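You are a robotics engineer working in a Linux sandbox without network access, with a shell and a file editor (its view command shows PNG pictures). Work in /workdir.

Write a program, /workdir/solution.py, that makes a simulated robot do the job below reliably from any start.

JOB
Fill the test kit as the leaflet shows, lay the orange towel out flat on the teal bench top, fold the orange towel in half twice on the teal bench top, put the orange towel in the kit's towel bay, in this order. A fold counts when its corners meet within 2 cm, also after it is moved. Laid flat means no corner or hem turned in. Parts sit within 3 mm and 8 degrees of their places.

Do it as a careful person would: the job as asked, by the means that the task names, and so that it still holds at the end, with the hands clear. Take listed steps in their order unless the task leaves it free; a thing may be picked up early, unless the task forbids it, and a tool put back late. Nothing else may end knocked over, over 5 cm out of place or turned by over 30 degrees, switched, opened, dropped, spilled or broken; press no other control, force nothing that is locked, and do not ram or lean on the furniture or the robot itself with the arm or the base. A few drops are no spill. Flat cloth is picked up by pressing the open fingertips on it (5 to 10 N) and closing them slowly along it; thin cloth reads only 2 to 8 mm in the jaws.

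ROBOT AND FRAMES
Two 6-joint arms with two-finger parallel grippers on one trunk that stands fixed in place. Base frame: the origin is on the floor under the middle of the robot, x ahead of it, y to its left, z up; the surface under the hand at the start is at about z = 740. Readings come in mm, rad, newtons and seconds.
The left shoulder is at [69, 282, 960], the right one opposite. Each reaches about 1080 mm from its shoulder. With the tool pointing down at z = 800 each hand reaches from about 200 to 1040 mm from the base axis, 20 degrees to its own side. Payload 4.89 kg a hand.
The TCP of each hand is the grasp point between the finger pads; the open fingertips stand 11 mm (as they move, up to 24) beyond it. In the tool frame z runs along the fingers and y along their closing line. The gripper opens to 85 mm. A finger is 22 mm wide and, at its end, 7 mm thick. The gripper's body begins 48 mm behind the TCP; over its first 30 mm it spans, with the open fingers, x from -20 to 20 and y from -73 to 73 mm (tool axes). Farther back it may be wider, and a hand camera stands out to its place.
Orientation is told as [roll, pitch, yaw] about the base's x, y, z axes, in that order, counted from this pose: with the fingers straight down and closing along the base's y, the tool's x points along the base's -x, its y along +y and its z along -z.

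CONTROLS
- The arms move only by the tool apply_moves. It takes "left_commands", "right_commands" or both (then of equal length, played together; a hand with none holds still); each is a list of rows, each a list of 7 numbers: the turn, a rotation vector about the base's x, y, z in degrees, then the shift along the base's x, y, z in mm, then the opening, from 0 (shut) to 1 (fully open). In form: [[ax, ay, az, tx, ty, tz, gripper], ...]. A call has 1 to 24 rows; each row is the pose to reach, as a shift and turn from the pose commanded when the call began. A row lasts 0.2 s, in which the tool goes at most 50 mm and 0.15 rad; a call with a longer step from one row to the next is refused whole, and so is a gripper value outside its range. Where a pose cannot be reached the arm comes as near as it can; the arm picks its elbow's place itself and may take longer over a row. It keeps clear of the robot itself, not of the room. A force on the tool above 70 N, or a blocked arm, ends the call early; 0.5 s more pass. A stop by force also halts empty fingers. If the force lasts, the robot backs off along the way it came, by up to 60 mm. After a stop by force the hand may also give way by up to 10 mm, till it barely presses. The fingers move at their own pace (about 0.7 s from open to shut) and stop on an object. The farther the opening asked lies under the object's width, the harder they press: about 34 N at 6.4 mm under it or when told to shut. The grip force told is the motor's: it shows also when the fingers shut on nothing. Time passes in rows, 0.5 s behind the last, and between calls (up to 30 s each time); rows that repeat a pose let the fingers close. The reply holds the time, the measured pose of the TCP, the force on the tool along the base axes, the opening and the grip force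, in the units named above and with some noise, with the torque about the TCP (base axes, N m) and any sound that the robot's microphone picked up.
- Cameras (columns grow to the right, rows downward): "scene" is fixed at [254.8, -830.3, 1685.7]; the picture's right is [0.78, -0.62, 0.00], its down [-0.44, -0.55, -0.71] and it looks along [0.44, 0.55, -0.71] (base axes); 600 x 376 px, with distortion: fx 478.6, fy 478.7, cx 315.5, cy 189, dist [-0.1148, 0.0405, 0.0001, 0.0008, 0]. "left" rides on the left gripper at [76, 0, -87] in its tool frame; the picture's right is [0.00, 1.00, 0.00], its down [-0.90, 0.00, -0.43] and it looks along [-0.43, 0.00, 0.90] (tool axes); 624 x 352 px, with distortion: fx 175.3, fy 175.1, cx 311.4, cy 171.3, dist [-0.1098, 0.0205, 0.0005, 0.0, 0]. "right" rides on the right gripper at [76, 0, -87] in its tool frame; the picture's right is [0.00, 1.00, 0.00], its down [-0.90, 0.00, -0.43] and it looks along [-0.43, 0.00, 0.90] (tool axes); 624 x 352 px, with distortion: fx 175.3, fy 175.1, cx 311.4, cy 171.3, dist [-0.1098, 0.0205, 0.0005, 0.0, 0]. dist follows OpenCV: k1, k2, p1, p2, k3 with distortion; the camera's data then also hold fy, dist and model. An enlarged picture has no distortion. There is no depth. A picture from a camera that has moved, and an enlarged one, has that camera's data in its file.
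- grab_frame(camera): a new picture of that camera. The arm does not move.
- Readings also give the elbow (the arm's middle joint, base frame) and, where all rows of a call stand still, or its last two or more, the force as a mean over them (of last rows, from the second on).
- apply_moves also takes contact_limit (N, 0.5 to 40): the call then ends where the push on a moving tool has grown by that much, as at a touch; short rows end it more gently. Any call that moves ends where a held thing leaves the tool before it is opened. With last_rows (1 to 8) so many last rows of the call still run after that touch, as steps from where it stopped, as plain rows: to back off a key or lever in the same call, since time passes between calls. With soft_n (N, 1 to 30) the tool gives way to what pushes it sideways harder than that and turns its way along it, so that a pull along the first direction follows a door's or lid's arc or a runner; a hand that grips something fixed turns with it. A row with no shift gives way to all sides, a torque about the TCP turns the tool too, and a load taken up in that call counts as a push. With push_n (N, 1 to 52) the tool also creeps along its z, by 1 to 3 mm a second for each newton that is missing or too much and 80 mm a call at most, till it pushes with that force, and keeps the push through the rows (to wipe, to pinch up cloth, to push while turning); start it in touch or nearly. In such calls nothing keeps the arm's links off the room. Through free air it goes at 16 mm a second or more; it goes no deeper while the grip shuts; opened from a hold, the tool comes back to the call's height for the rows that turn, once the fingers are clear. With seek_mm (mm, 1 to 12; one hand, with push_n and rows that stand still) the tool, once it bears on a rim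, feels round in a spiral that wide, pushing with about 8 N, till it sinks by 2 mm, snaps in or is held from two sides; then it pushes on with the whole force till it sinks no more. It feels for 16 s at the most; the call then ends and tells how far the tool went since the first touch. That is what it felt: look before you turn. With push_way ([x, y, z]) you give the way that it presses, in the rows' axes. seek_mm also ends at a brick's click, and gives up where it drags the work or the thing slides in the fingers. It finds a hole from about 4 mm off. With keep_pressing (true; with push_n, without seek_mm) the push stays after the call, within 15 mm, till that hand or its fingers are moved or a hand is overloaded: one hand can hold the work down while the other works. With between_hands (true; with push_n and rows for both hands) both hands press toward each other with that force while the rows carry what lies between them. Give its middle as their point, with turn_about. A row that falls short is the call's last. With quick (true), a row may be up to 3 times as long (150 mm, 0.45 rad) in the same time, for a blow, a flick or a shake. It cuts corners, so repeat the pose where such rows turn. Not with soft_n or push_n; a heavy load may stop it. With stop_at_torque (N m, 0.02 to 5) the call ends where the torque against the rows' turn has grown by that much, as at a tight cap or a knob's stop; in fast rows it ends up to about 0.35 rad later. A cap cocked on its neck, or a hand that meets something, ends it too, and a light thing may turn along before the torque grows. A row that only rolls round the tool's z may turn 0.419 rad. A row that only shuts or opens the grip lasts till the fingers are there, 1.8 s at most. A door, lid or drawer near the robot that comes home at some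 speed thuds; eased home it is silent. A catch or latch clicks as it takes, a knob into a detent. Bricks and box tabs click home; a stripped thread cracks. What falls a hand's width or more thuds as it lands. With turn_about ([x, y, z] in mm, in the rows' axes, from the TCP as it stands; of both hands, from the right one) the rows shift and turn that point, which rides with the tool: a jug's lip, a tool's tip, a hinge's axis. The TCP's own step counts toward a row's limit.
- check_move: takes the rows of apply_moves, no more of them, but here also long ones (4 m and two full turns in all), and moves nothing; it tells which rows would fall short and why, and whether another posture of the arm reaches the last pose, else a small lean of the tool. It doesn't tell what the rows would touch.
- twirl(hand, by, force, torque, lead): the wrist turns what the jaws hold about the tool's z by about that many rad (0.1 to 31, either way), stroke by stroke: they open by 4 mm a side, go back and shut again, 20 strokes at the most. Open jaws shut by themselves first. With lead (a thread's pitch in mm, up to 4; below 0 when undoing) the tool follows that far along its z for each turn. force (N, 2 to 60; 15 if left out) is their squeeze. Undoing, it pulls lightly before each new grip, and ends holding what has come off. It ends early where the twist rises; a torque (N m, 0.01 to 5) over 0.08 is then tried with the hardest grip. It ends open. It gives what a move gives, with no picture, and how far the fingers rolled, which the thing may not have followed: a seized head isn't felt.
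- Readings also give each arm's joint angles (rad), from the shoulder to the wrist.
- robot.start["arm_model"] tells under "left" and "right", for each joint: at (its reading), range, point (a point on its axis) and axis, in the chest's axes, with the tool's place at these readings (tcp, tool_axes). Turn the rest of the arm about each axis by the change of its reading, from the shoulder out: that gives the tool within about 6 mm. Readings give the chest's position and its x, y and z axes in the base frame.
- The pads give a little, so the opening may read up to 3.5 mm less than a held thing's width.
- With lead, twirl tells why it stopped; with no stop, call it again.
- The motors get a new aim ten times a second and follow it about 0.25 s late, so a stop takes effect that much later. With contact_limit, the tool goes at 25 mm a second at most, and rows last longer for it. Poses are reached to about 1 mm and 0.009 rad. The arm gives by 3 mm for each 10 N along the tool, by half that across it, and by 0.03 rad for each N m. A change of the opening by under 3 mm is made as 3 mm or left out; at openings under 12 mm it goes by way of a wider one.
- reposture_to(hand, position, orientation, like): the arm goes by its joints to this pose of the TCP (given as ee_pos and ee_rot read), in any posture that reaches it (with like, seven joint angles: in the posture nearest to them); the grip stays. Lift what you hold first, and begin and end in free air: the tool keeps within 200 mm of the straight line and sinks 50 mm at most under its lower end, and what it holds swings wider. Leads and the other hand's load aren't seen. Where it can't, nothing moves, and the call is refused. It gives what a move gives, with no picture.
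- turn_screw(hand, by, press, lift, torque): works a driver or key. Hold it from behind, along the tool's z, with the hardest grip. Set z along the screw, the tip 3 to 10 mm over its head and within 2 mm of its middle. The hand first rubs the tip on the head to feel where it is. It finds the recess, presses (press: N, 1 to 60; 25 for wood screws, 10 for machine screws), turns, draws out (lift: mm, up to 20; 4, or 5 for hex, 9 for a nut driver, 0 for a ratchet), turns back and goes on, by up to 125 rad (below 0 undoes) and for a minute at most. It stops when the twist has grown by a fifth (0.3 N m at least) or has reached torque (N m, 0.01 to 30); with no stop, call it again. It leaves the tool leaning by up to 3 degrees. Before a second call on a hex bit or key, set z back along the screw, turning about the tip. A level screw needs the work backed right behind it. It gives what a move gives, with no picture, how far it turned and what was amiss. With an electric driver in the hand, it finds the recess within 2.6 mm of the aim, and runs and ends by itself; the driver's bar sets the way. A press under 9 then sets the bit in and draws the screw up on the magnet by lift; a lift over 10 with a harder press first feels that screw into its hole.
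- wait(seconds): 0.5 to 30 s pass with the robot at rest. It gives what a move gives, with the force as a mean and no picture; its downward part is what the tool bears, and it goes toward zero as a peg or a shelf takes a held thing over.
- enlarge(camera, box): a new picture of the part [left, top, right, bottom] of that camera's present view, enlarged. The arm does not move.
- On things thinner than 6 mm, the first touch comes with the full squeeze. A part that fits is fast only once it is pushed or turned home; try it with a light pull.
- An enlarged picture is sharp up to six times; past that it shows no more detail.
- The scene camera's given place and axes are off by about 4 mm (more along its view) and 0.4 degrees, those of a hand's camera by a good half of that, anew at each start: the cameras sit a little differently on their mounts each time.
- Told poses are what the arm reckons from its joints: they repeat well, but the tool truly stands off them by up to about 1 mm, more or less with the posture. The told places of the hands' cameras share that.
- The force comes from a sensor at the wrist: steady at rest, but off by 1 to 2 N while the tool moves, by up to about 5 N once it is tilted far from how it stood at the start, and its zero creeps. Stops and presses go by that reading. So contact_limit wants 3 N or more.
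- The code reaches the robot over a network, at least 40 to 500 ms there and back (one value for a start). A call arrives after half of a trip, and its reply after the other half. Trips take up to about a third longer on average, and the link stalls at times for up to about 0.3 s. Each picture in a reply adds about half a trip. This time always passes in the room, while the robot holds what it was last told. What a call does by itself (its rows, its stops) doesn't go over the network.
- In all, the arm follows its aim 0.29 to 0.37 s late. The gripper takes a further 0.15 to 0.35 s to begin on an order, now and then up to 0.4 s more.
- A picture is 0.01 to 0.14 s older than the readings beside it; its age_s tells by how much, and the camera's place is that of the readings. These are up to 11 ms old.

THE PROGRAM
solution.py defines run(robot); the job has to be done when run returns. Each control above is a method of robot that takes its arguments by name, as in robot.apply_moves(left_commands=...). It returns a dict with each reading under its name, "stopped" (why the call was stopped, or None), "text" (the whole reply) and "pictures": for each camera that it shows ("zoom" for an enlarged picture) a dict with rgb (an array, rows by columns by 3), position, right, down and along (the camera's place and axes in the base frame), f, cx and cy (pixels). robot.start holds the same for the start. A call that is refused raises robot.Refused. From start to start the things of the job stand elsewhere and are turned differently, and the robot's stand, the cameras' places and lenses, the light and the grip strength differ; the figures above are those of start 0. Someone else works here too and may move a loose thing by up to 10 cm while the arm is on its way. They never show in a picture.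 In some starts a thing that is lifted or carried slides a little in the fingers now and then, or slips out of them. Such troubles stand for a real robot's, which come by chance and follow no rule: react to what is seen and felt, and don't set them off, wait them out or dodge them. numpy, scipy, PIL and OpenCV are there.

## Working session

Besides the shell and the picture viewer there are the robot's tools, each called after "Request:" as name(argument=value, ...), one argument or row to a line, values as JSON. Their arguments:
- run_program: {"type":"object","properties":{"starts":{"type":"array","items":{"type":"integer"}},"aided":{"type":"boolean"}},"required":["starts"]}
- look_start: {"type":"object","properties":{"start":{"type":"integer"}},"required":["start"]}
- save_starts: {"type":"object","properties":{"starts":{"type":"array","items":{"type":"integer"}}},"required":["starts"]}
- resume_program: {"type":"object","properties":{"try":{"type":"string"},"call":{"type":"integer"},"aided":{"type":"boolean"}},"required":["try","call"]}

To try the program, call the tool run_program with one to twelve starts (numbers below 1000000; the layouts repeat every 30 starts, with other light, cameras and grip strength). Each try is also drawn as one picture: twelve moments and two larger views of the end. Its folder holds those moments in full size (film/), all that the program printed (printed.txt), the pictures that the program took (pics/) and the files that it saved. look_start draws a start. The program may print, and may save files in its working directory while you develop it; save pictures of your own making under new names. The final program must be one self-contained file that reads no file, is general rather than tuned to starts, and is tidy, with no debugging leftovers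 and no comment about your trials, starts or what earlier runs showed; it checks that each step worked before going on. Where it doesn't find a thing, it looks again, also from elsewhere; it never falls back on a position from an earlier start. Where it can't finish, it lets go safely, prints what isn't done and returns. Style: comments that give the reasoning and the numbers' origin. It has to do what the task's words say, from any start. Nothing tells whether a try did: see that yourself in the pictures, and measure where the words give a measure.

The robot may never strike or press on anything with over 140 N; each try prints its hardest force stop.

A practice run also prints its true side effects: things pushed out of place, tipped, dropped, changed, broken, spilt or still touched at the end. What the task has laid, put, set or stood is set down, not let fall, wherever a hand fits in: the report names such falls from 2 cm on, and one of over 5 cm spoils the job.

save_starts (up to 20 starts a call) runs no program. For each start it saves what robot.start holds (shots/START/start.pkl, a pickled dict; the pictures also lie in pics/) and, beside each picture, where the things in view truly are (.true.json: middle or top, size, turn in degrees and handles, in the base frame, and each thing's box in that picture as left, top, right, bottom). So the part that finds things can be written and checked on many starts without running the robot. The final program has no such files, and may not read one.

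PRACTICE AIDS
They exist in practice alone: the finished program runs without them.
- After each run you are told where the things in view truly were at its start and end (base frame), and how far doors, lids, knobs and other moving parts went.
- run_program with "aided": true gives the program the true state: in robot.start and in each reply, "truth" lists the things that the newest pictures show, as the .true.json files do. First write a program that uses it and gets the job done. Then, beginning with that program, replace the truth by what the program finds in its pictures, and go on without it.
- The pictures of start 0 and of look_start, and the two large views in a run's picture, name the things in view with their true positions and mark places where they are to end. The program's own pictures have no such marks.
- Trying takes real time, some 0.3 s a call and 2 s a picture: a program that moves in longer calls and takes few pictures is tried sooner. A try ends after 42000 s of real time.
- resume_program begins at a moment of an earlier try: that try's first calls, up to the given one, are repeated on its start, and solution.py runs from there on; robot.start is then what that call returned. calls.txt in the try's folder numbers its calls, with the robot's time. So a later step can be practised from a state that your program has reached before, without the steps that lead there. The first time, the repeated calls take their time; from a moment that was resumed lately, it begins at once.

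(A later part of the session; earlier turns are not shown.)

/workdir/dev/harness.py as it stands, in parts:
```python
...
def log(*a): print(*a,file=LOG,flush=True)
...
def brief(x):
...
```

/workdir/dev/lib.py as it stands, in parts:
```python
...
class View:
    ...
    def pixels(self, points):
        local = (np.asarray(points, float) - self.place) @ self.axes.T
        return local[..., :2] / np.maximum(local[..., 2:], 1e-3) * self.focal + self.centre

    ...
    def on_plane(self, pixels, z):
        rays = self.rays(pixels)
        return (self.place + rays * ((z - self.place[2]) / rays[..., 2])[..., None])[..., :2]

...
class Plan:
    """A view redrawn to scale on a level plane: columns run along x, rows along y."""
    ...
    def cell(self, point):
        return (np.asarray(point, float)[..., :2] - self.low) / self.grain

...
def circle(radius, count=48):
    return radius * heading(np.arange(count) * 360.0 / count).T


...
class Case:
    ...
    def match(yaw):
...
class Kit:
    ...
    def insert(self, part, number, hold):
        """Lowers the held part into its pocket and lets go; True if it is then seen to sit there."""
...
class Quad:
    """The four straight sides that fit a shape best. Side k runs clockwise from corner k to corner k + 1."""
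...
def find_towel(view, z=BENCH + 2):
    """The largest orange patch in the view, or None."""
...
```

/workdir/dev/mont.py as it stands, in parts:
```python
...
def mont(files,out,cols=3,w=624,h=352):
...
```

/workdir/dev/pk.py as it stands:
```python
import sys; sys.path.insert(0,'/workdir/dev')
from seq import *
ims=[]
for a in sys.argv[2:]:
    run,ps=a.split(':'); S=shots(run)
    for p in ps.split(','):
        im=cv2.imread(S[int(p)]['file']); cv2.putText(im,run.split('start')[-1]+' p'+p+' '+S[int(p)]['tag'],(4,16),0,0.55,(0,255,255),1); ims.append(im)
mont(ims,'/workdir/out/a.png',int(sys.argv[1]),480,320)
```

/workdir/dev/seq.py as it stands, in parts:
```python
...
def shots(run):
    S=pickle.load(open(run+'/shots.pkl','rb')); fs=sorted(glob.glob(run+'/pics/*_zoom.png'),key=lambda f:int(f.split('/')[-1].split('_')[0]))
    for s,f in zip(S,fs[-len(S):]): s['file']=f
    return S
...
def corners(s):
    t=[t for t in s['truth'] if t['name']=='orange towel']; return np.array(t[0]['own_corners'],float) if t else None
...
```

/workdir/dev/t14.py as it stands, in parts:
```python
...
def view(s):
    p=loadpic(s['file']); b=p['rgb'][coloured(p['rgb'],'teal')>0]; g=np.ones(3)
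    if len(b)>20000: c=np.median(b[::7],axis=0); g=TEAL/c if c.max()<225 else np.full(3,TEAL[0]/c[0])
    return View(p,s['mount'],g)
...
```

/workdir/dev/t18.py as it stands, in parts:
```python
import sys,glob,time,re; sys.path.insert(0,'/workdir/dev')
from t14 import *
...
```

```bash
cd /workdir && grep -n "^stow (" -A42 runs/025_start75/log.txt | cut -c1-210 | tail -32; python3 dev/pk.py 3 runs/026_start31:11,12,13 runs/025_start75:58,59 runs/025_start76:44
```

```text
423-  #262 pic54 right [[602, 199, 741], [603, 199, 748], [606, 193, 746], [605, 199, 744]] open 0.27 top 770.0
424-  #263 t511.2 r3719 n7 R[539.1, -249.9, 1130.1] F[0.3, -0.6, 0.0] w85.3  
425-  #264 pic55 right [[602, 199, 741], [603, 199, 748], [606, 193, 746], [605, 199, 744]] open 0.27 top 770.0
426-  #265 t513.6 r3725 n6 R[449.6, -420.0, 1129.5] F[0.8, -0.3, -0.4] w85.3  
427-  #266 pic56 right [[602, 199, 741], [603, 199, 748], [606, 193, 746], [605, 199, 744]] open 0.27 top 770.0
428-locate_case -> View
429-bring_to_edge ('Q', [151.0, 154.0, 150.0, 145.0], [2.3, 2.7, 3.3, 1.9], 2.6) 150.0 150.0 {'about_turn': True}
430-push ('Q', [151.0, 154.0, 150.0, 145.0], [2.3, 2.7, 3.3, 1.9], 2.6) True 
431-  #267 t517.8 r3734 n15 L[536.3, 369.4, 849.4] F[0.0, -0.4, 0.9] w84.7 R[449.1, -329.9, 1050.1] F[0.2, 0.0, 0.3] w85.3  
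432-  #268 t518.9 r3736 n2 L[536.9, 368.7, 756.8] F[-0.1, -0.4, 0.9] w85.3  
433-  #269 t520.6 r3740 n6 contact_limit=3 L[536.5, 368.8, 750.9] F[-0.8, -0.2, 2.5] w85.3 stopped in row 5 (left hand): the force on the tool changed by as much as was asked; the commanded pose now li 
434-  #270 t526.2 r3783 n24 L[583.7, 149.7, 751.7] F[-0.6, 0.6, 0.3] w85.3  
435-  #271 t531.7 r3827 n24 L[714.4, 332.6, 751.9] F[-0.2, -0.4, 0.3] w85.3  
436-  #272 t532.7 r3835 n1 L[713.9, 346.0, 752.1] F[0.0, -0.4, 0.1] w85.3  
437-  #273 t534.5 r3847 n5 L[713.6, 336.1, 839.7] F[-0.5, 0.2, -0.1] w84.7  
438-observe 
439-  #274 t538.0 r3854 n14 L[728.9, 431.4, 1079.7] F[0.1, -0.2, -0.1] w85.3 R[449.2, -329.8, 1050.0] F[1.0, -1.0, -0.2] w85.3  
440-  #275 pic57 left [[649, 486, 741], [648, 485, 748], [645, 492, 746], [646, 486, 744]] open 0.26 top 770.0
441-observe -> ('S', 0.254, [716.5, 415.5], ('Q', [148.0, 145.0, 151.0, 157.0], [4.0, 1.8, 1.0, 4.4], 3.4))
442-push ('Q', [148.0, 145.0, 151.0, 157.0], [4.0, 1.8, 1.0, 4.4], 3.4) False 
443-  #276 t541.9 r3863 n14 L[716.3, 315.1, 849.8] F[-0.3, 0.2, 0.7] w84.7 R[449.1, -329.9, 1050.0] F[0.9, -0.5, -0.4] w85.3  
444-  #277 t543.0 r3865 n2 L[716.4, 315.3, 756.8] F[0.0, -0.1, 0.7] w84.7  
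445-  #278 t544.7 r3869 n6 contact_limit=3 L[716.4, 315.4, 751.3] F[-1.2, 0.3, 2.3] w85.3 stopped in row 5 (left hand): the force on the tool changed by as much as was asked; the commanded pose now li 
446-  #279 t546.6 r3884 n6 L[716.7, 344.1, 752.1] F[0.0, -0.4, 0.3] w85.3  
447-  #280 t548.4 r3901 n5 L[716.6, 334.6, 839.9] F[-0.2, -0.2, -0.6] w84.7  
448-observe 
449-  #281 t552.0 r3912 n14 L[731.4, 430.5, 1080.3] F[-0.3, -0.2, -0.1] w85.3 R[449.2, -329.7, 1050.0] F[0.6, -0.1, -0.2] w85.3  
450-  #282 pic58 left [[652, 495, 740], [651, 495, 747], [648, 502, 744], [649, 495, 743]] open 0.26 top 770.0
451-observe -> ('S', 0.253, [717.9, 424.2], ('Q', [149.0, 145.0, 150.0, 155.0], [3.7, 0.4, 1.2, 3.7], 3.1))
452-bring_to_edge -> ('Q', [149.0, 145.0, 150.0, 155.0], [3.7, 0.4, 1.2, 3.7], 3.1)
453-take_edge ('Q', [149.0, 145.0, 150.0, 155.0], [3.7, 0.4, 1.2, 3.7], 3.1) -15.0 
454-  #283 t554.9 r3923 n9 L[706.0, 500.6, 847.4] F[-0.9, 1.4, 1.5] w84.7 R[449.3, -329.7, 1050.0] F[0.4, -0.3, 0.2] w85.3  
```

View /workdir/out/a.png

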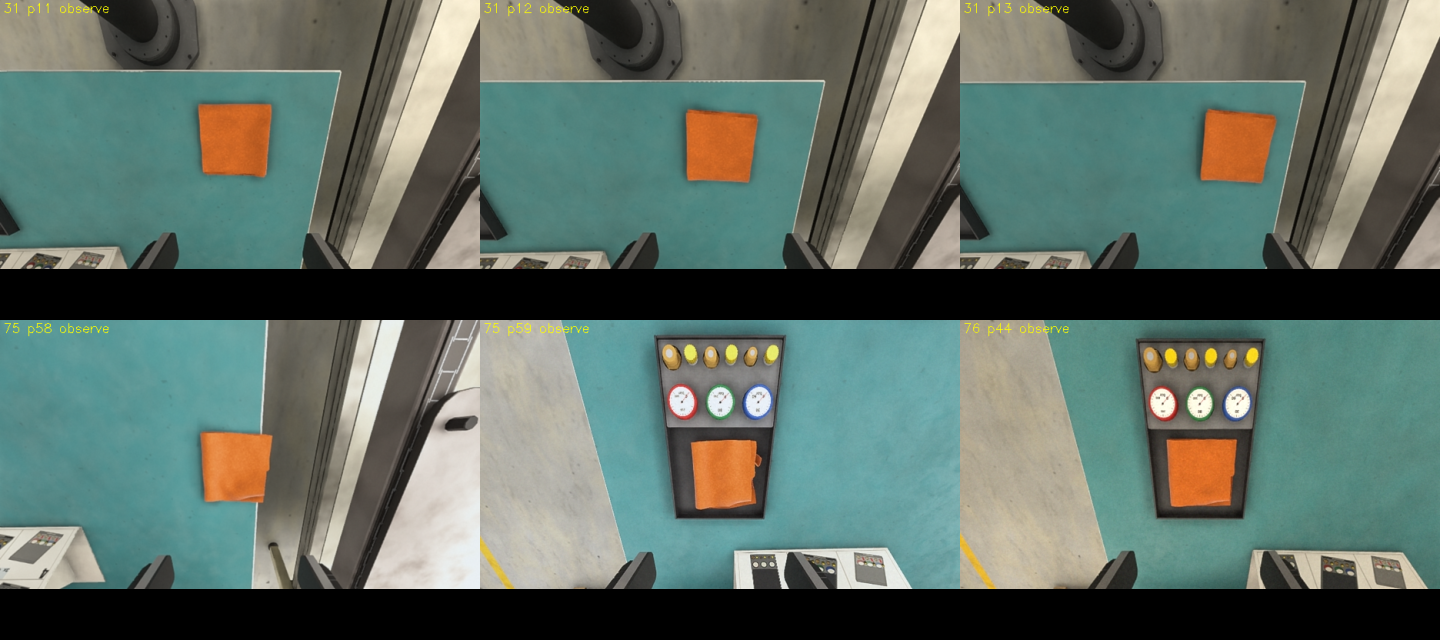

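```bash
cd /workdir && sed -n 455,480p runs/025_start75/log.txt | cut -c1-200; for s in 72 76 78 80 101; do grep "pic" runs/025_start$s/log.txt | tail -2 | cut -c1-140; done; ls runs/025_start75/film | head -20; python3 - <<'EOF'
import sys; sys.path.insert(0,'/workdir/dev')
from t18 import *
ims=[]
for r,n in (('75',58),('75',59),('76',44),('72',48),('78',53),('80',49),('101',47)):
    S=shots('runs/025_start'+r); v=view(S[n]); sh=find_towel(v,750); pl=Plan(v,sh.middle-115,sh.middle+115,750,0.7); im=np.ascontiguousarray(pl.rgb[::-1,:,::-1])
    for k,c in enumerate(corners(S[n])):
        p=pl.cell(v.on_plane(v.pixels(c),750)); cv2.circle(im,(int(p[0]),int(im.shape[0]-1-p[1])),2,(255,0,0),-1)
    print(r,n,brief(Quad(sh)) if 'brief' in dir() else (Quad(sh).lengths.round(),Quad(sh).blunt.round(1),round(Quad(sh).ragged,1),round(sh.share,3)))
    cv2.putText(im,r,(2,14),0,0.5,(0,255,255),1); ims.append(im)
mont(ims,'/workdir/out/a.png',4,329,329)
EOF
```

```text
  #284 t556.2 r3927 n3 L[706.0, 500.9, 761.6] F[-1.1, 1.6, 1.1] w85.3  
  #285 t559.0 r3936 n4 contact_limit=8 L[704.2, 459.2, 745.0] F[-1.0, 2.4, 0.6] w84.7  
  #286 t561.2 r3951 n7 L[705.1, 482.8, 780.0] F[-1.1, 1.9, 0.4] w50.0  
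  #287 t562.8 r3966 n4 L[705.7, 503.5, 766.1] F[-1.0, 0.1, 5.8] w4.8  
  #288 t563.7 r3978 n1 L[705.6, 503.6, 766.1] F[-0.9, 0.1, 5.6] w4.8  
take_edge -> [[705.4, 486.2], 88.07]
  #289 t568.6 r4043 n21 L[702.0, 392.9, 942.0] F[-0.8, 2.2, 0.3] w4.4 R[449.2, -775.0, 1050.0] F[0.8, -0.1, -0.2] w85.3  
  #290 t574.2 r4130 n24 L[656.0, -426.9, 939.7] F[-1.1, 2.3, 0.9] w4.4  
  #291 t577.8 r4172 n14 L[657.2, -376.5, 780.8] F[-1.1, 0.8, 2.5] w4.4  
  #292 t579.1 r4190 n3 L[656.6, -392.0, 788.8] F[-1.0, 2.2, 0.5] w36.4  
  #293 t581.7 r4205 n9 L[656.9, -342.0, 868.6] F[-0.9, 1.3, 0.5] w36.4  
stow -> True
is_stowed 
observe 750.0 
  #294 t586.2 r4216 n19 L[449.7, 329.8, 1049.5] F[0.0, -0.3, 0.7] w85.3 R[670.4, -445.3, 1079.9] F[0.1, -0.1, -0.1] w85.3  
  #295 pic59 right [[634, -357, 764], [599, -382, 757], [601, -370, 754], [606, -381, 753]] open 0.25 top 772.0
observe -> ('S', 0.246, [673.7, -434.1], ('Q', [137.0, 158.0, 151.0, 149.0], [4.2, 4.1, 3.7, 13.8], 9.0))
is_stowed -> True
  #210 pic47 left [[605, 507, 742], [604, 498, 742], [606, 501, 730], [605, 501, 750]] open 0.26 top 759.0
  #223 pic48 right [[549, -368, 747], [550, -373, 746], [552, -368, 745], [549, -375, 754]] open 0.27 top 761.0
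  #193 pic43 left [[615, 550, 731], [613, 548, 747], [611, 555, 742], [611, 552, 741]] open 0.26 top 763.0
  #206 pic44 right [[552, -318, 745], [549, -326, 751], [546, -318, 748], [548, -318, 747]] open 0.26 top 768.0
  #272 pic52 left [[541, 548, 741], [538, 554, 734], [543, 554, 727], [547, 550, 726]] open 0.26 top 755.0
  #285 pic53 right [[500, -327, 751], [498, -320, 747], [504, -315, 747], [506, -317, 745]] open 0.27 top 759.0
  #222 pic48 left [[601, 648, 737], [604, 647, 733], [602, 647, 744], [599, 651, 737]] open 0.27 top 757.0
  #235 pic49 right [[554, -220, 747], [554, -223, 745], [552, -226, 750], [551, -219, 748]] open 0.27 top 758.0
  #214 pic46 left [[495, 557, 745], [501, 547, 736], [502, 550, 731], [501, 548, 749]] open 0.27 top 766.0
  #227 pic47 right [[445, -316, 747], [450, -319, 746], [453, -317, 745], [450, -323, 752]] open 0.27 top 771.0
00_0s.png
01_25s.png
02_49s.png
03_86s.png
04_111s.png
05_140s.png
06_175s.png
07_223s.png
08_282s.png
09_392s.png
10_493s.png
11_586s.png
75 58 (array([146., 142., 147., 153.]), array([3.6, 0.4, 0.8, 4.2]), np.float64(3.4), np.float64(0.244))
75 59 (array([137., 158., 151., 149.]), array([ 4.2,  4.1,  3.7, 13.8]), np.float64(9.0), np.float64(0.246))
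76 44 (array([150., 155., 153., 150.]), array([1.7, 4.1, 3.5, 3.2]), np.float64(1.8), np.float64(0.259))
72 48 (array([149., 155., 153., 149.]), array([0.7, 3.9, 3.8, 3.9]), np.float64(2.1), np.float64(0.258))
78 53 (array([155., 152., 152., 151.]), array([5.1, 3.7, 3.7, 4.1]), np.float64(1.6), np.float64(0.261))
80 49 (array([151., 154., 153., 158.]), array([3.7, 2. , 2.3, 5. ]), np.float64(1.8), np.float64(0.267))
101 47 (array([148., 153., 151., 151.]), array([1.6, 5.2, 4. , 3.1]), np.float64(1.6), np.float64(0.255))
```

View /workdir/out/a.png

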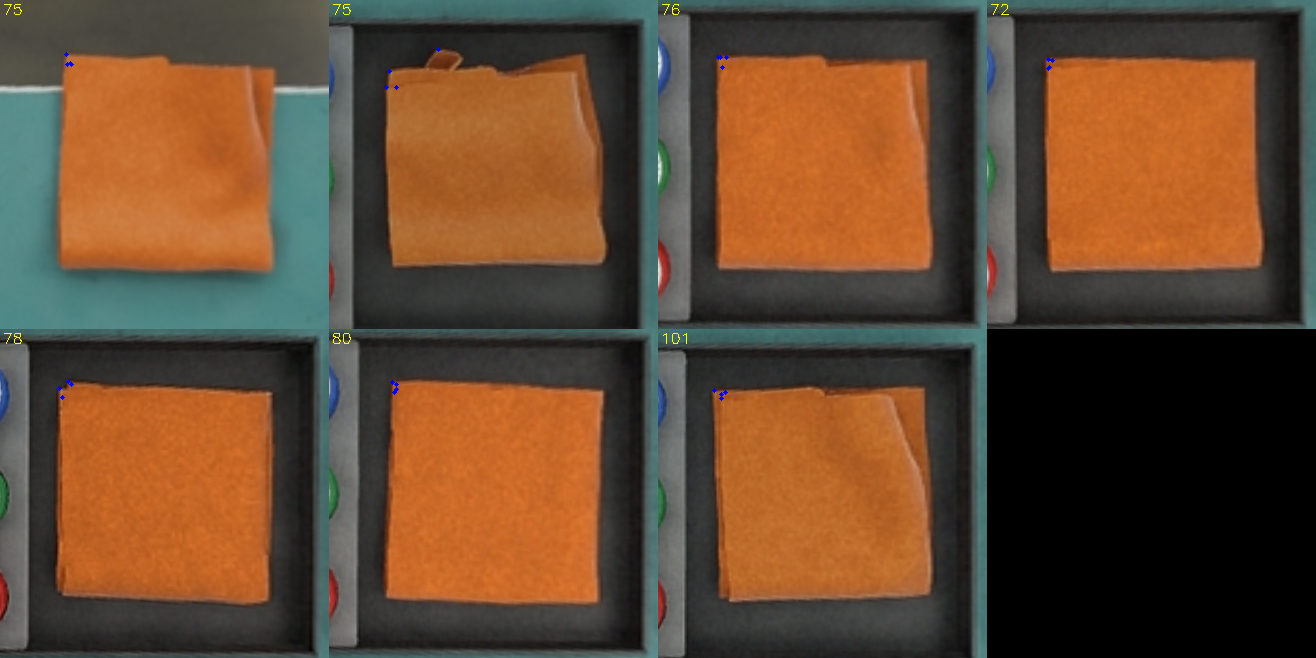

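```bash
cd /workdir && for s in 74 83; do grep -n "^drag.*thickness" -A14 runs/025_start$s/log.txt | cut -c1-190 | head -17; done; python3 dev/pk.py 3 runs/025_start74:59,61 runs/025_start77:61,63 runs/025_start83:49,51
```

```text
530:drag [672.0, -238.9] 0 64.0 {'thickness': 50}
531-pinch ({'right': [672.0, -238.9]}, -180, {'right': 0.0}, {'right': 64.0}) 50 
532-  #328 t698.2 r5322 n14 L[450.3, 330.0, 1049.6] F[-0.1, -0.8, 0.4] w85.1 R[672.4, -238.5, 853.5] F[0.8, -1.5, 0.4] w64.4  
533-  #329 t699.1 r5324 n1 R[672.5, -238.1, 811.7] F[0.9, -1.4, 1.2] w64.4  
534-  #330 t704.0 r5344 n11 push_n=8 R[672.2, -238.3, 788.0] F[1.1, -1.1, 1.0] w0.0  
535-  #331 t705.5 r5349 n4 R[671.6, -238.7, 833.0] F[0.7, -1.0, 0.6] w0.0  
536-  #332 t707.2 r5354 n1 R[671.7, -238.6, 832.8] F[0.6, -1.1, -0.2] w76.3  
537-  #333 t708.1 r5356 n1 R[671.6, -238.6, 808.7] F[0.9, -1.0, 0.7] w76.3  
538-  #334 t713.6 r5380 n12 push_n=8 R[672.0, -238.6, 781.1] F[1.0, -0.8, 0.8] w0.0  
539-  #335 t715.3 r5390 n5 R[672.0, -239.2, 831.4] F[1.1, -1.2, 0.2] w0.0  
540-  #336 t717.2 r5397 n1 R[672.0, -239.3, 831.3] F[0.9, -1.1, 0.1] w84.1  
541-  #337 t718.1 r5399 n1 R[671.9, -239.0, 805.0] F[0.8, -1.2, 1.1] w84.1  
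542-  #338 t721.8 r5408 n14 push_n=8 R[672.2, -239.4, 792.2] F[1.1, -1.3, 0.5] w0.0  
543-  #339 t723.3 r5412 n4 R[671.5, -238.6, 832.0] F[0.7, -1.4, 0.4] w0.0  
544-  #340 t725.0 r5416 n1 R[671.5, -238.6, 832.1] F[0.7, -0.9, 0.5] w64.1  
--
551:drag [672.2, -238.8] 0 64.0 {'thickness': 50}
410:drag [666.0, -338.3] 0 64.0 {'thickness': 50}
411-pinch ({'right': [666.0, -338.3]}, -180, {'right': 0.0}, {'right': 64.0}) 50 
412-  #256 t532.5 r3830 n14 L[449.7, 329.4, 1049.4] F[0.0, -0.3, -0.3] w85.3 R[665.7, -338.2, 853.9] F[-0.6, 0.3, -0.9] w64.5  
413-  #257 t533.5 r3832 n1 R[665.8, -337.8, 812.7] F[-0.2, 0.6, -0.9] w64.5  
414-  #258 t538.8 r3849 n11 push_n=8 R[665.5, -337.8, 777.7] F[-0.1, 0.1, -0.8] w0.0  
415-  #259 t540.6 r3859 n5 R[666.0, -337.8, 831.7] F[-0.1, 0.4, -1.0] w0.0  
416-  #260 t542.5 r3863 n1 R[666.0, -337.8, 831.8] F[0.0, -0.1, -1.1] w76.4  
417-  #261 t543.5 r3865 n1 R[666.2, -337.7, 808.7] F[-0.7, 0.2, -0.9] w76.4  
418-  #262 t546.9 r3872 n12 push_n=8 R[666.3, -337.8, 796.2] F[-0.4, 0.3, -1.1] w0.0  
419-  #263 t548.4 r3876 n3 R[665.4, -338.9, 833.0] F[-0.9, 0.2, -1.1] w0.0  
420-  #264 t550.4 r3880 n1 R[665.4, -339.0, 832.9] F[-0.6, 0.7, -0.9] w84.5  
421-  #265 t551.5 r3882 n1 R[665.5, -338.7, 805.8] F[-0.5, 0.2, -1.0] w84.5  
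422-  #266 t556.3 r3900 n14 push_n=8 R[665.7, -338.5, 777.2] F[-0.1, 0.5, -0.6] w0.0  
423-  #267 t558.1 r3910 n5 R[665.8, -338.7, 832.3] F[-0.6, 0.5, -1.5] w0.0  
424-  #268 t560.0 r3915 n1 R[665.8, -338.7, 832.2] F[-0.8, 0.1, -0.9] w63.7  
--
431:drag [666.2, -338.1] 0 64.0 {'thickness': 50}
```

View /workdir/out/a.png

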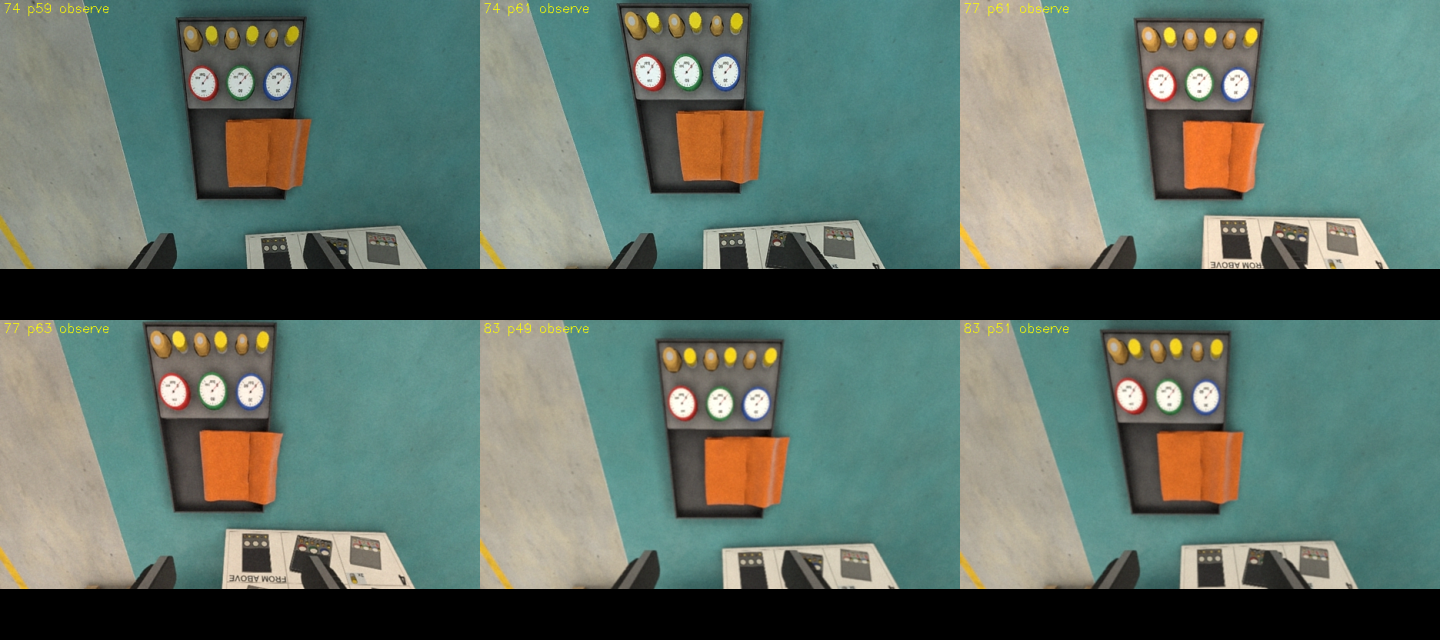

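```bash
cd /workdir && cat > dev/t20.py <<'EOF'
"""RUN: outline statistics against true gaps after each fold; F2 layer offsets"""
import sys,glob,re,numpy as np
def parse(run):
    L=open(run+'/log.txt').read().splitlines(); last=None; C=None; out=[]
    for l in L:
        m=re.match(r'(first_fold|second_fold|stow|lay_flat) ->',l)
        if m: last=m[1] if 'False' not in l else None
        m=re.match(r'\s+#\d+ pic(\d+) \w+ (\[\[.*\]\]) open ([\d.]+)',l)
        if m: C=np.array(eval(m[2]),float); n=int(m[1]); op=float(m[3])
        if l.startswith('observe ->'):
            S=eval(l.split('->')[1]); q=S[3]
            if last in('first_fold','second_fold','stow'): out.append((last,n,S[1],q[1],max(q[2]),q[3],C,op))
            last=None
        if l.startswith('lay_flat ->'): out.append(('flat',n,S[1],q[1],max(q[2]),q[3],C,op))
    return out
d=lambda C,i,j:np.linalg.norm(C[i]-C[j])
if __name__=='__main__':
  rows=[(r.split('start')[1],*o) for p in sys.argv[1].split(',') for r in sorted(glob.glob('/workdir/runs/'+p+'_start*')) for o in parse(r)]
  for kind in sys.argv[2:]:
    print(kind)
    for r,k,n,share,L,b,rag,C,op in rows:
        if k!=kind: continue
        g=min(max(d(C,0,1),d(C,2,3)),max(d(C,0,3),d(C,1,2))) if k=='first_fold' else max(d(C,i,j) for i in range(4) for j in range(4))
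        extra=''
        if k=='flat': g=C[:,2].max()-740; extra=op
        if k=='second_fold':
            o=np.argsort(C[:,2]); pairs=[(0,1),(2,3)] if 0 else None
            extra=(C-C[o[0]]).astype(int)[o[1:]].tolist()
        print(f' {r} p{n} {share:.3f}',[int(x) for x in L],f'b{b:.0f} r{rag:.0f} g{g:.0f}',extra)
EOF
python3 dev/t20.py 025 flat first_fold second_fold stow
```

```text
flat
 101 p38 0.953 [295, 289, 289, 295] b4 r4 g2 1.0
 72 p41 0.963 [298, 290, 292, 293] b4 r5 g5 1.0
 73 p38 0.952 [295, 288, 292, 292] b3 r3 g2 0.99
 73 p46 0.966 [291, 297, 295, 293] b3 r3 g2 0.99
 74 p42 0.940 [288, 287, 291, 295] b4 r2 g2 0.99
 74 p52 0.964 [293, 294, 294, 295] b3 r2 g5 1.0
 75 p41 0.949 [296, 291, 287, 292] b4 r6 g2 1.0
 75 p48 0.961 [294, 294, 292, 292] b4 r3 g13 1.0
 76 p37 0.951 [292, 292, 296, 288] b4 r2 g3 0.99
 77 p42 0.964 [293, 294, 296, 293] b4 r4 g2 1.0
 77 p53 0.954 [292, 288, 292, 295] b4 r6 g1 0.99
 78 p41 0.951 [290, 293, 292, 290] b3 r3 g3 1.0
 78 p46 0.951 [294, 294, 287, 290] b4 r3 g3 0.99
 79 p39 0.958 [290, 289, 296, 295] b3 r3 g4 1.0
 79 p46 0.953 [292, 292, 290, 293] b3 r3 g3 0.99
 79 p55 0.953 [291, 292, 296, 291] b6 r5 g4 0.99
 80 p42 0.962 [294, 293, 294, 293] b4 r4 g2 1.0
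 83 p41 0.961 [293, 294, 292, 293] b4 r4 g2 0.99
 94 p42 0.951 [295, 291, 288, 293] b4 r4 g4 1.0
first_fold
 101 p39 0.486 [300, 142, 297, 148] b8 r2 g11 
 72 p42 0.490 [297, 146, 294, 148] b5 r2 g9 
 73 p39 0.495 [150, 295, 148, 297] b4 r2 g6 
 73 p47 0.500 [295, 150, 299, 150] b3 r2 g6 
 74 p43 0.486 [148, 292, 147, 294] b6 r2 g5 
 74 p53 0.491 [297, 149, 296, 147] b10 r6 g9 
 75 p42 0.486 [147, 293, 146, 297] b3 r2 g7 
 75 p49 0.494 [147, 298, 148, 296] b6 r2 g16 
 76 p38 0.497 [299, 150, 296, 147] b6 r3 g8 
 77 p43 0.477 [289, 147, 294, 144] b3 r2 g7 
 77 p54 0.481 [147, 296, 146, 290] b5 r2 g8 
 78 p42 0.482 [147, 299, 144, 293] b9 r6 g7 
 78 p47 0.479 [146, 293, 145, 295] b11 r3 g8 
 79 p40 0.485 [296, 146, 294, 146] b5 r2 g9 
 79 p47 0.486 [294, 147, 294, 147] b5 r3 g5 
 79 p56 0.482 [294, 145, 295, 146] b6 r5 g9 
 80 p43 0.493 [149, 294, 148, 297] b4 r2 g6 
 83 p42 0.495 [297, 147, 296, 149] b3 r3 g8 
 94 p43 0.494 [297, 146, 299, 149] b2 r4 g8 
second_fold
 101 p42 0.253 [151, 153, 151, 144] b5 r2 g10 [[2, 4, 1], [6, -5, 3], [1, 3, 7]]
 72 p45 0.251 [152, 152, 148, 146] b5 r2 g10 [[3, 7, 1], [1, -3, 2], [0, 4, 9]]
 73 p50 0.257 [152, 152, 148, 154] b9 r8 g7 [[4, 1, 1], [5, -3, 3], [3, -2, 6]]
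 74 p56 0.252 [150, 152, 147, 151] b6 r2 g11 [[0, -9, 1], [4, -3, 2], [-5, -9, 4]]
 75 p52 0.253 [152, 154, 149, 146] b3 r3 g9 [[3, 0, 4], [4, -6, 6], [1, 0, 7]]
 76 p41 0.253 [150, 153, 149, 147] b4 r2 g9 [[3, 1, 2], [3, -3, 4], [1, 5, 7]]
 77 p57 0.246 [149, 149, 145, 149] b4 r3 g15 [[3, -3, 2], [2, -14, 2], [-1, -14, 4]]
 78 p50 0.248 [148, 148, 151, 148] b6 r1 g12 [[4, -3, 1], [8, -1, 2], [5, 8, 6]]
 79 p59 0.250 [151, 148, 150, 148] b5 r2 g13 [[5, 3, 2], [6, -2, 5], [4, 5, 11]]
 80 p46 0.255 [150, 153, 148, 151] b3 r2 g7 [[3, 0, 2], [4, -4, 3], [1, 2, 5]]
 83 p45 0.258 [154, 150, 152, 150] b4 r2 g14 [[7, -2, 2], [6, -12, 4], [1, -8, 5]]
 94 p46 0.259 [150, 154, 155, 150] b6 r1 g10 [[2, 1, 1], [6, -7, 3], [5, 1, 5]]
stow
 101 p47 0.255 [148, 153, 151, 151] b5 r2 g10 
 72 p48 0.258 [149, 155, 153, 149] b4 r2 g12 
 74 p59 0.310 [161, 182, 148, 180] b13 r10 g92 
 75 p59 0.246 [137, 158, 151, 149] b14 r9 g44 
 76 p44 0.259 [150, 155, 153, 150] b4 r2 g10 
 77 p61 0.290 [163, 169, 147, 163] b13 r9 g70 
 78 p53 0.261 [155, 152, 152, 151] b5 r2 g13 
 80 p49 0.267 [151, 154, 153, 158] b5 r2 g7 
 83 p49 0.314 [185, 149, 180, 162] b14 r12 g90 
```

```bash
cd /workdir && cat > dev/t21.py <<'EOF'
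import sys,glob,re; sys.path.insert(0,'/workdir/dev')
from t18 import *
for run in sorted(glob.glob('runs/'+sys.argv[1]+'_start*')):
    S=shots(run); L=open(run+'/log.txt').read().splitlines(); 
    for i,l in enumerate(L):
        m=re.match(r'\s+#\d+ pic(\d+)',l)
        if m: n=int(m[1])
        if l.startswith('observe ->') and eval(l.split('->')[1])[1]>0.9:
            v=view(S[n]); sh=find_towel(v); q=Quad(sh); C=corners(S[n]); T=[t for t in S[n]['truth'] if t['name']=='orange towel'][0]
            qq=eval(l.split('->')[1])[3]
            near=[C[np.linalg.norm(C[:,:2]-c,axis=1).argmin()] for c in q.corners]
            print(run[-3:],n,f'{sh.share:.2f} o{T["lies_open"]} L{min(qq[1]):.0f} r{qq[3]:.0f}',' '.join(f'b{b:.0f}d{np.linalg.norm(c[:2]-p):.0f}z{c[2]-740:.0f}' for b,c,p in zip(q.blunt,near,q.corners) if b>4.5 or c[2]>746),L[i+1].split()[0][:5])
EOF
python3 dev/t21.py 025
```

```text
101 37 0.95 o0.99 L289 r4 b6d3z1 b5d4z1 wipe_
101 38 0.95 o1.0 L289 r4  lay_f
t72 40 0.95 o0.99 L287 r5 b5d5z1 b6d5z1 wipe_
t72 41 0.96 o1.0 L290 r5  lay_f
t73 37 0.93 o0.98 L284 r6 b6d5z1 b7d7z2 wipe_
t73 38 0.95 o0.99 L288 r3  lay_f
t73 44 0.94 o0.98 L283 r4 b5d6z1 b5d5z2 sprea
t73 45 0.95 o0.99 L291 r9 b15d18z1 wipe_
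t73 46 0.97 o0.99 L291 r3  lay_f
t74 41 0.93 o0.98 L282 r5 b8d5z1 b5d4z1 wipe_
t74 42 0.94 o0.99 L287 r2  lay_f
t74 49 0.93 o0.99 L278 r8 b6d2z4 b9d6z1 b4d5z9 sprea
t74 50 0.91 o0.96 L263 r10 b6d6z5 b7d5z1 sprea
t74 51 0.96 o1.0 L293 r2 b6d3z1 wipe_
t74 52 0.96 o1.0 L293 r2  lay_f
t75 40 0.95 o1.0 L289 r6 b6d3z1 wipe_
t75 41 0.95 o1.0 L287 r6  lay_f
t75 47 0.95 o1.0 L291 r4 b8d13z14 wipe_
t75 48 0.96 o1.0 L292 r3 b5d4z2 b3d8z13 lay_f
t76 37 0.95 o0.99 L288 r2  lay_f
t77 40 0.96 o0.99 L292 r3 b6d4z1 b7d4z1 b5d2z1 wipe_
t77 41 0.96 o0.99 L293 r4 b5d3z1 wipe_
t77 42 0.96 o1.0 L293 r4  lay_f
t77 51 0.92 o0.99 L284 r12 b16d23z1 sprea
t77 52 0.92 o0.99 L282 r6 b6d5z1 wipe_
t77 53 0.95 o0.99 L288 r6  lay_f
t78 39 0.96 o0.99 L291 r5 b5d4z1 b6d4z1 wipe_
t78 40 0.96 o0.99 L292 r3 b5d4z1 wipe_
t78 41 0.95 o1.0 L290 r3  lay_f
t78 46 0.95 o0.99 L287 r3  lay_f
t79 37 0.95 o0.97 L289 r5 b6d5z1 b7d5z1 wipe_
t79 38 0.95 o1.0 L291 r4 b5d4z1 wipe_
t79 39 0.96 o1.0 L289 r3  lay_f
t79 45 0.95 o0.99 L288 r4 b6d7z2 b6d2z1 wipe_
t79 46 0.95 o0.99 L290 r3  lay_f
t79 53 0.94 o0.97 L288 r8 b5d2z1 b11d8z2 b7d5z1 wipe_
t79 54 0.95 o0.99 L291 r5 b5d2z1 b6d3z2 wipe_
t79 55 0.95 o0.99 L291 r5 b6d2z2 lay_f
t80 42 0.96 o1.0 L293 r4  lay_f
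t83 38 0.95 o0.99 L289 r10 b13d26z1 wipe_
t83 39 0.96 o1.0 L286 r6 b6d4z2 b11d22z1 wipe_
t83 40 0.96 o1.0 L290 r8 b13d22z1 sprea
t83 41 0.96 o0.99 L292 r4  lay_f
t94 40 0.96 o1.0 L289 r6 b5d2z1 b7d4z1 wipe_
t94 41 0.95 o1.0 L288 r6 b7d4z1 wipe_
t94 42 0.95 o1.0 L288 r4  lay_f
t94 56 0.94 o0.98 L288 r28 b28d52z2 b6d3z1 b2d4z10 sprea
t94 57 0.95 o0.99 L292 r28 b5d3z1 b27d51z3 b9d11z1 b1d2z10 sprea
t94 58 0.95 o1.0 L288 r31 b3d4z9 b28d51z3 sprea
t94 59 0.93 o0.98 L283 r32 b2d2z10 b5d2z1 b29d52z3 sprea
t94 60 0.94 o0.99 L287 r30 b28d52z3 b6d4z1 b3d4z9 sprea
t94 61 0.94 o1.0 L288 r30 b29d52z3 b6d2z2 b0d3z9 sprea
t94 62 0.95 o1.0 L293 r30 b28d51z3 b5d3z2 b2d2z10 b5d2z1 sprea
```

```bash
cd /workdir && grep -n "^spread" runs/025_start94/log.txt | tail -9 | cut -c1-200; python3 - <<'EOF'
import sys; sys.path.insert(0,'/workdir/dev')
from t18 import *
ims=[]
for r,n in [('94',n) for n in range(53,63)]+[('83',38),('83',40),('73',45),('75',47),('75',48)]:
    S=shots('runs/025_start'+r); v=view(S[n]); sh=find_towel(v); pl=Plan(v,sh.middle-190,sh.middle+190,742,1.4); im=np.ascontiguousarray(pl.rgb[::-1,:,::-1])
    for k,c in enumerate(corners(S[n])):
        p=pl.cell(v.on_plane(v.pixels(c),742)); cv2.putText(im,str(k),(int(p[0])-3,int(im.shape[0]-1-p[1])+3),0,0.35,(255,0,0),1)
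    cv2.putText(im,r+' p%d'%n,(2,14),0,0.5,(0,255,255),1); ims.append(im)
mont(ims,'/workdir/out/a.png',5,272,272)
EOF
```

```text
438:spread ({'left': [513.3, 245.9], 'right': [423.3, 89.3]}, -30, {'left': -2.89, 'right': 1.82}, {'left': 50.0, 'right': 50.0}) [0.9, -0.5] 
456:spread ({'left': [380.7, 25.6], 'right': [368.8, -171.8]}, -3, {'left': -2.11, 'right': 3.46}, {'left': 50.0, 'right': 50.0}) [-1.0, 0.1] 
474:spread ({'left': [601.5, 58.8], 'right': [335.6, 52.5]}, -89, {'left': -8.55, 'right': 0.53}, {'left': 50.0, 'right': 50.0}) [0.0, -1.0] 
492:spread ({'left': [350.7, 58.3], 'right': [318.4, -203.7]}, -7, {'left': 0.62, 'right': 2.55}, {'left': 50.0, 'right': 50.0}) [-1.0, 0.1] 
510:spread ({'left': [320.1, 306.4], 'right': [308.6, 43.2]}, -2, {'left': -3.66, 'right': 0.13}, {'left': 50.0, 'right': 50.0}) [-1.0, 0.0] 
528:spread ({'left': [546.4, 298.3], 'right': [550.6, 31.5]}, 1, {'left': 3.52, 'right': 7.7}, {'left': 50.0, 'right': 50.0}) [1.0, 0.0] 
546:spread ({'left': [560.4, 76.6], 'right': [548.6, -188.6]}, -3, {'left': -3.5, 'right': -1.21}, {'left': 50.0, 'right': 50.0}) [1.0, -0.0] 
564:spread ({'left': [506.7, 70.6], 'right': [300.7, 65.6]}, -89, {'left': 2.98, 'right': -0.25}, {'left': 50.0, 'right': 50.0}) [-0.0, 1.0] 
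582:spread ({'left': [356.0, 269.5], 'right': [369.1, 26.3]}, 3, {'left': -1.96, 'right': 1.85}, {'left': 50.0, 'right': 50.0}) [-1.0, -0.1] 
```

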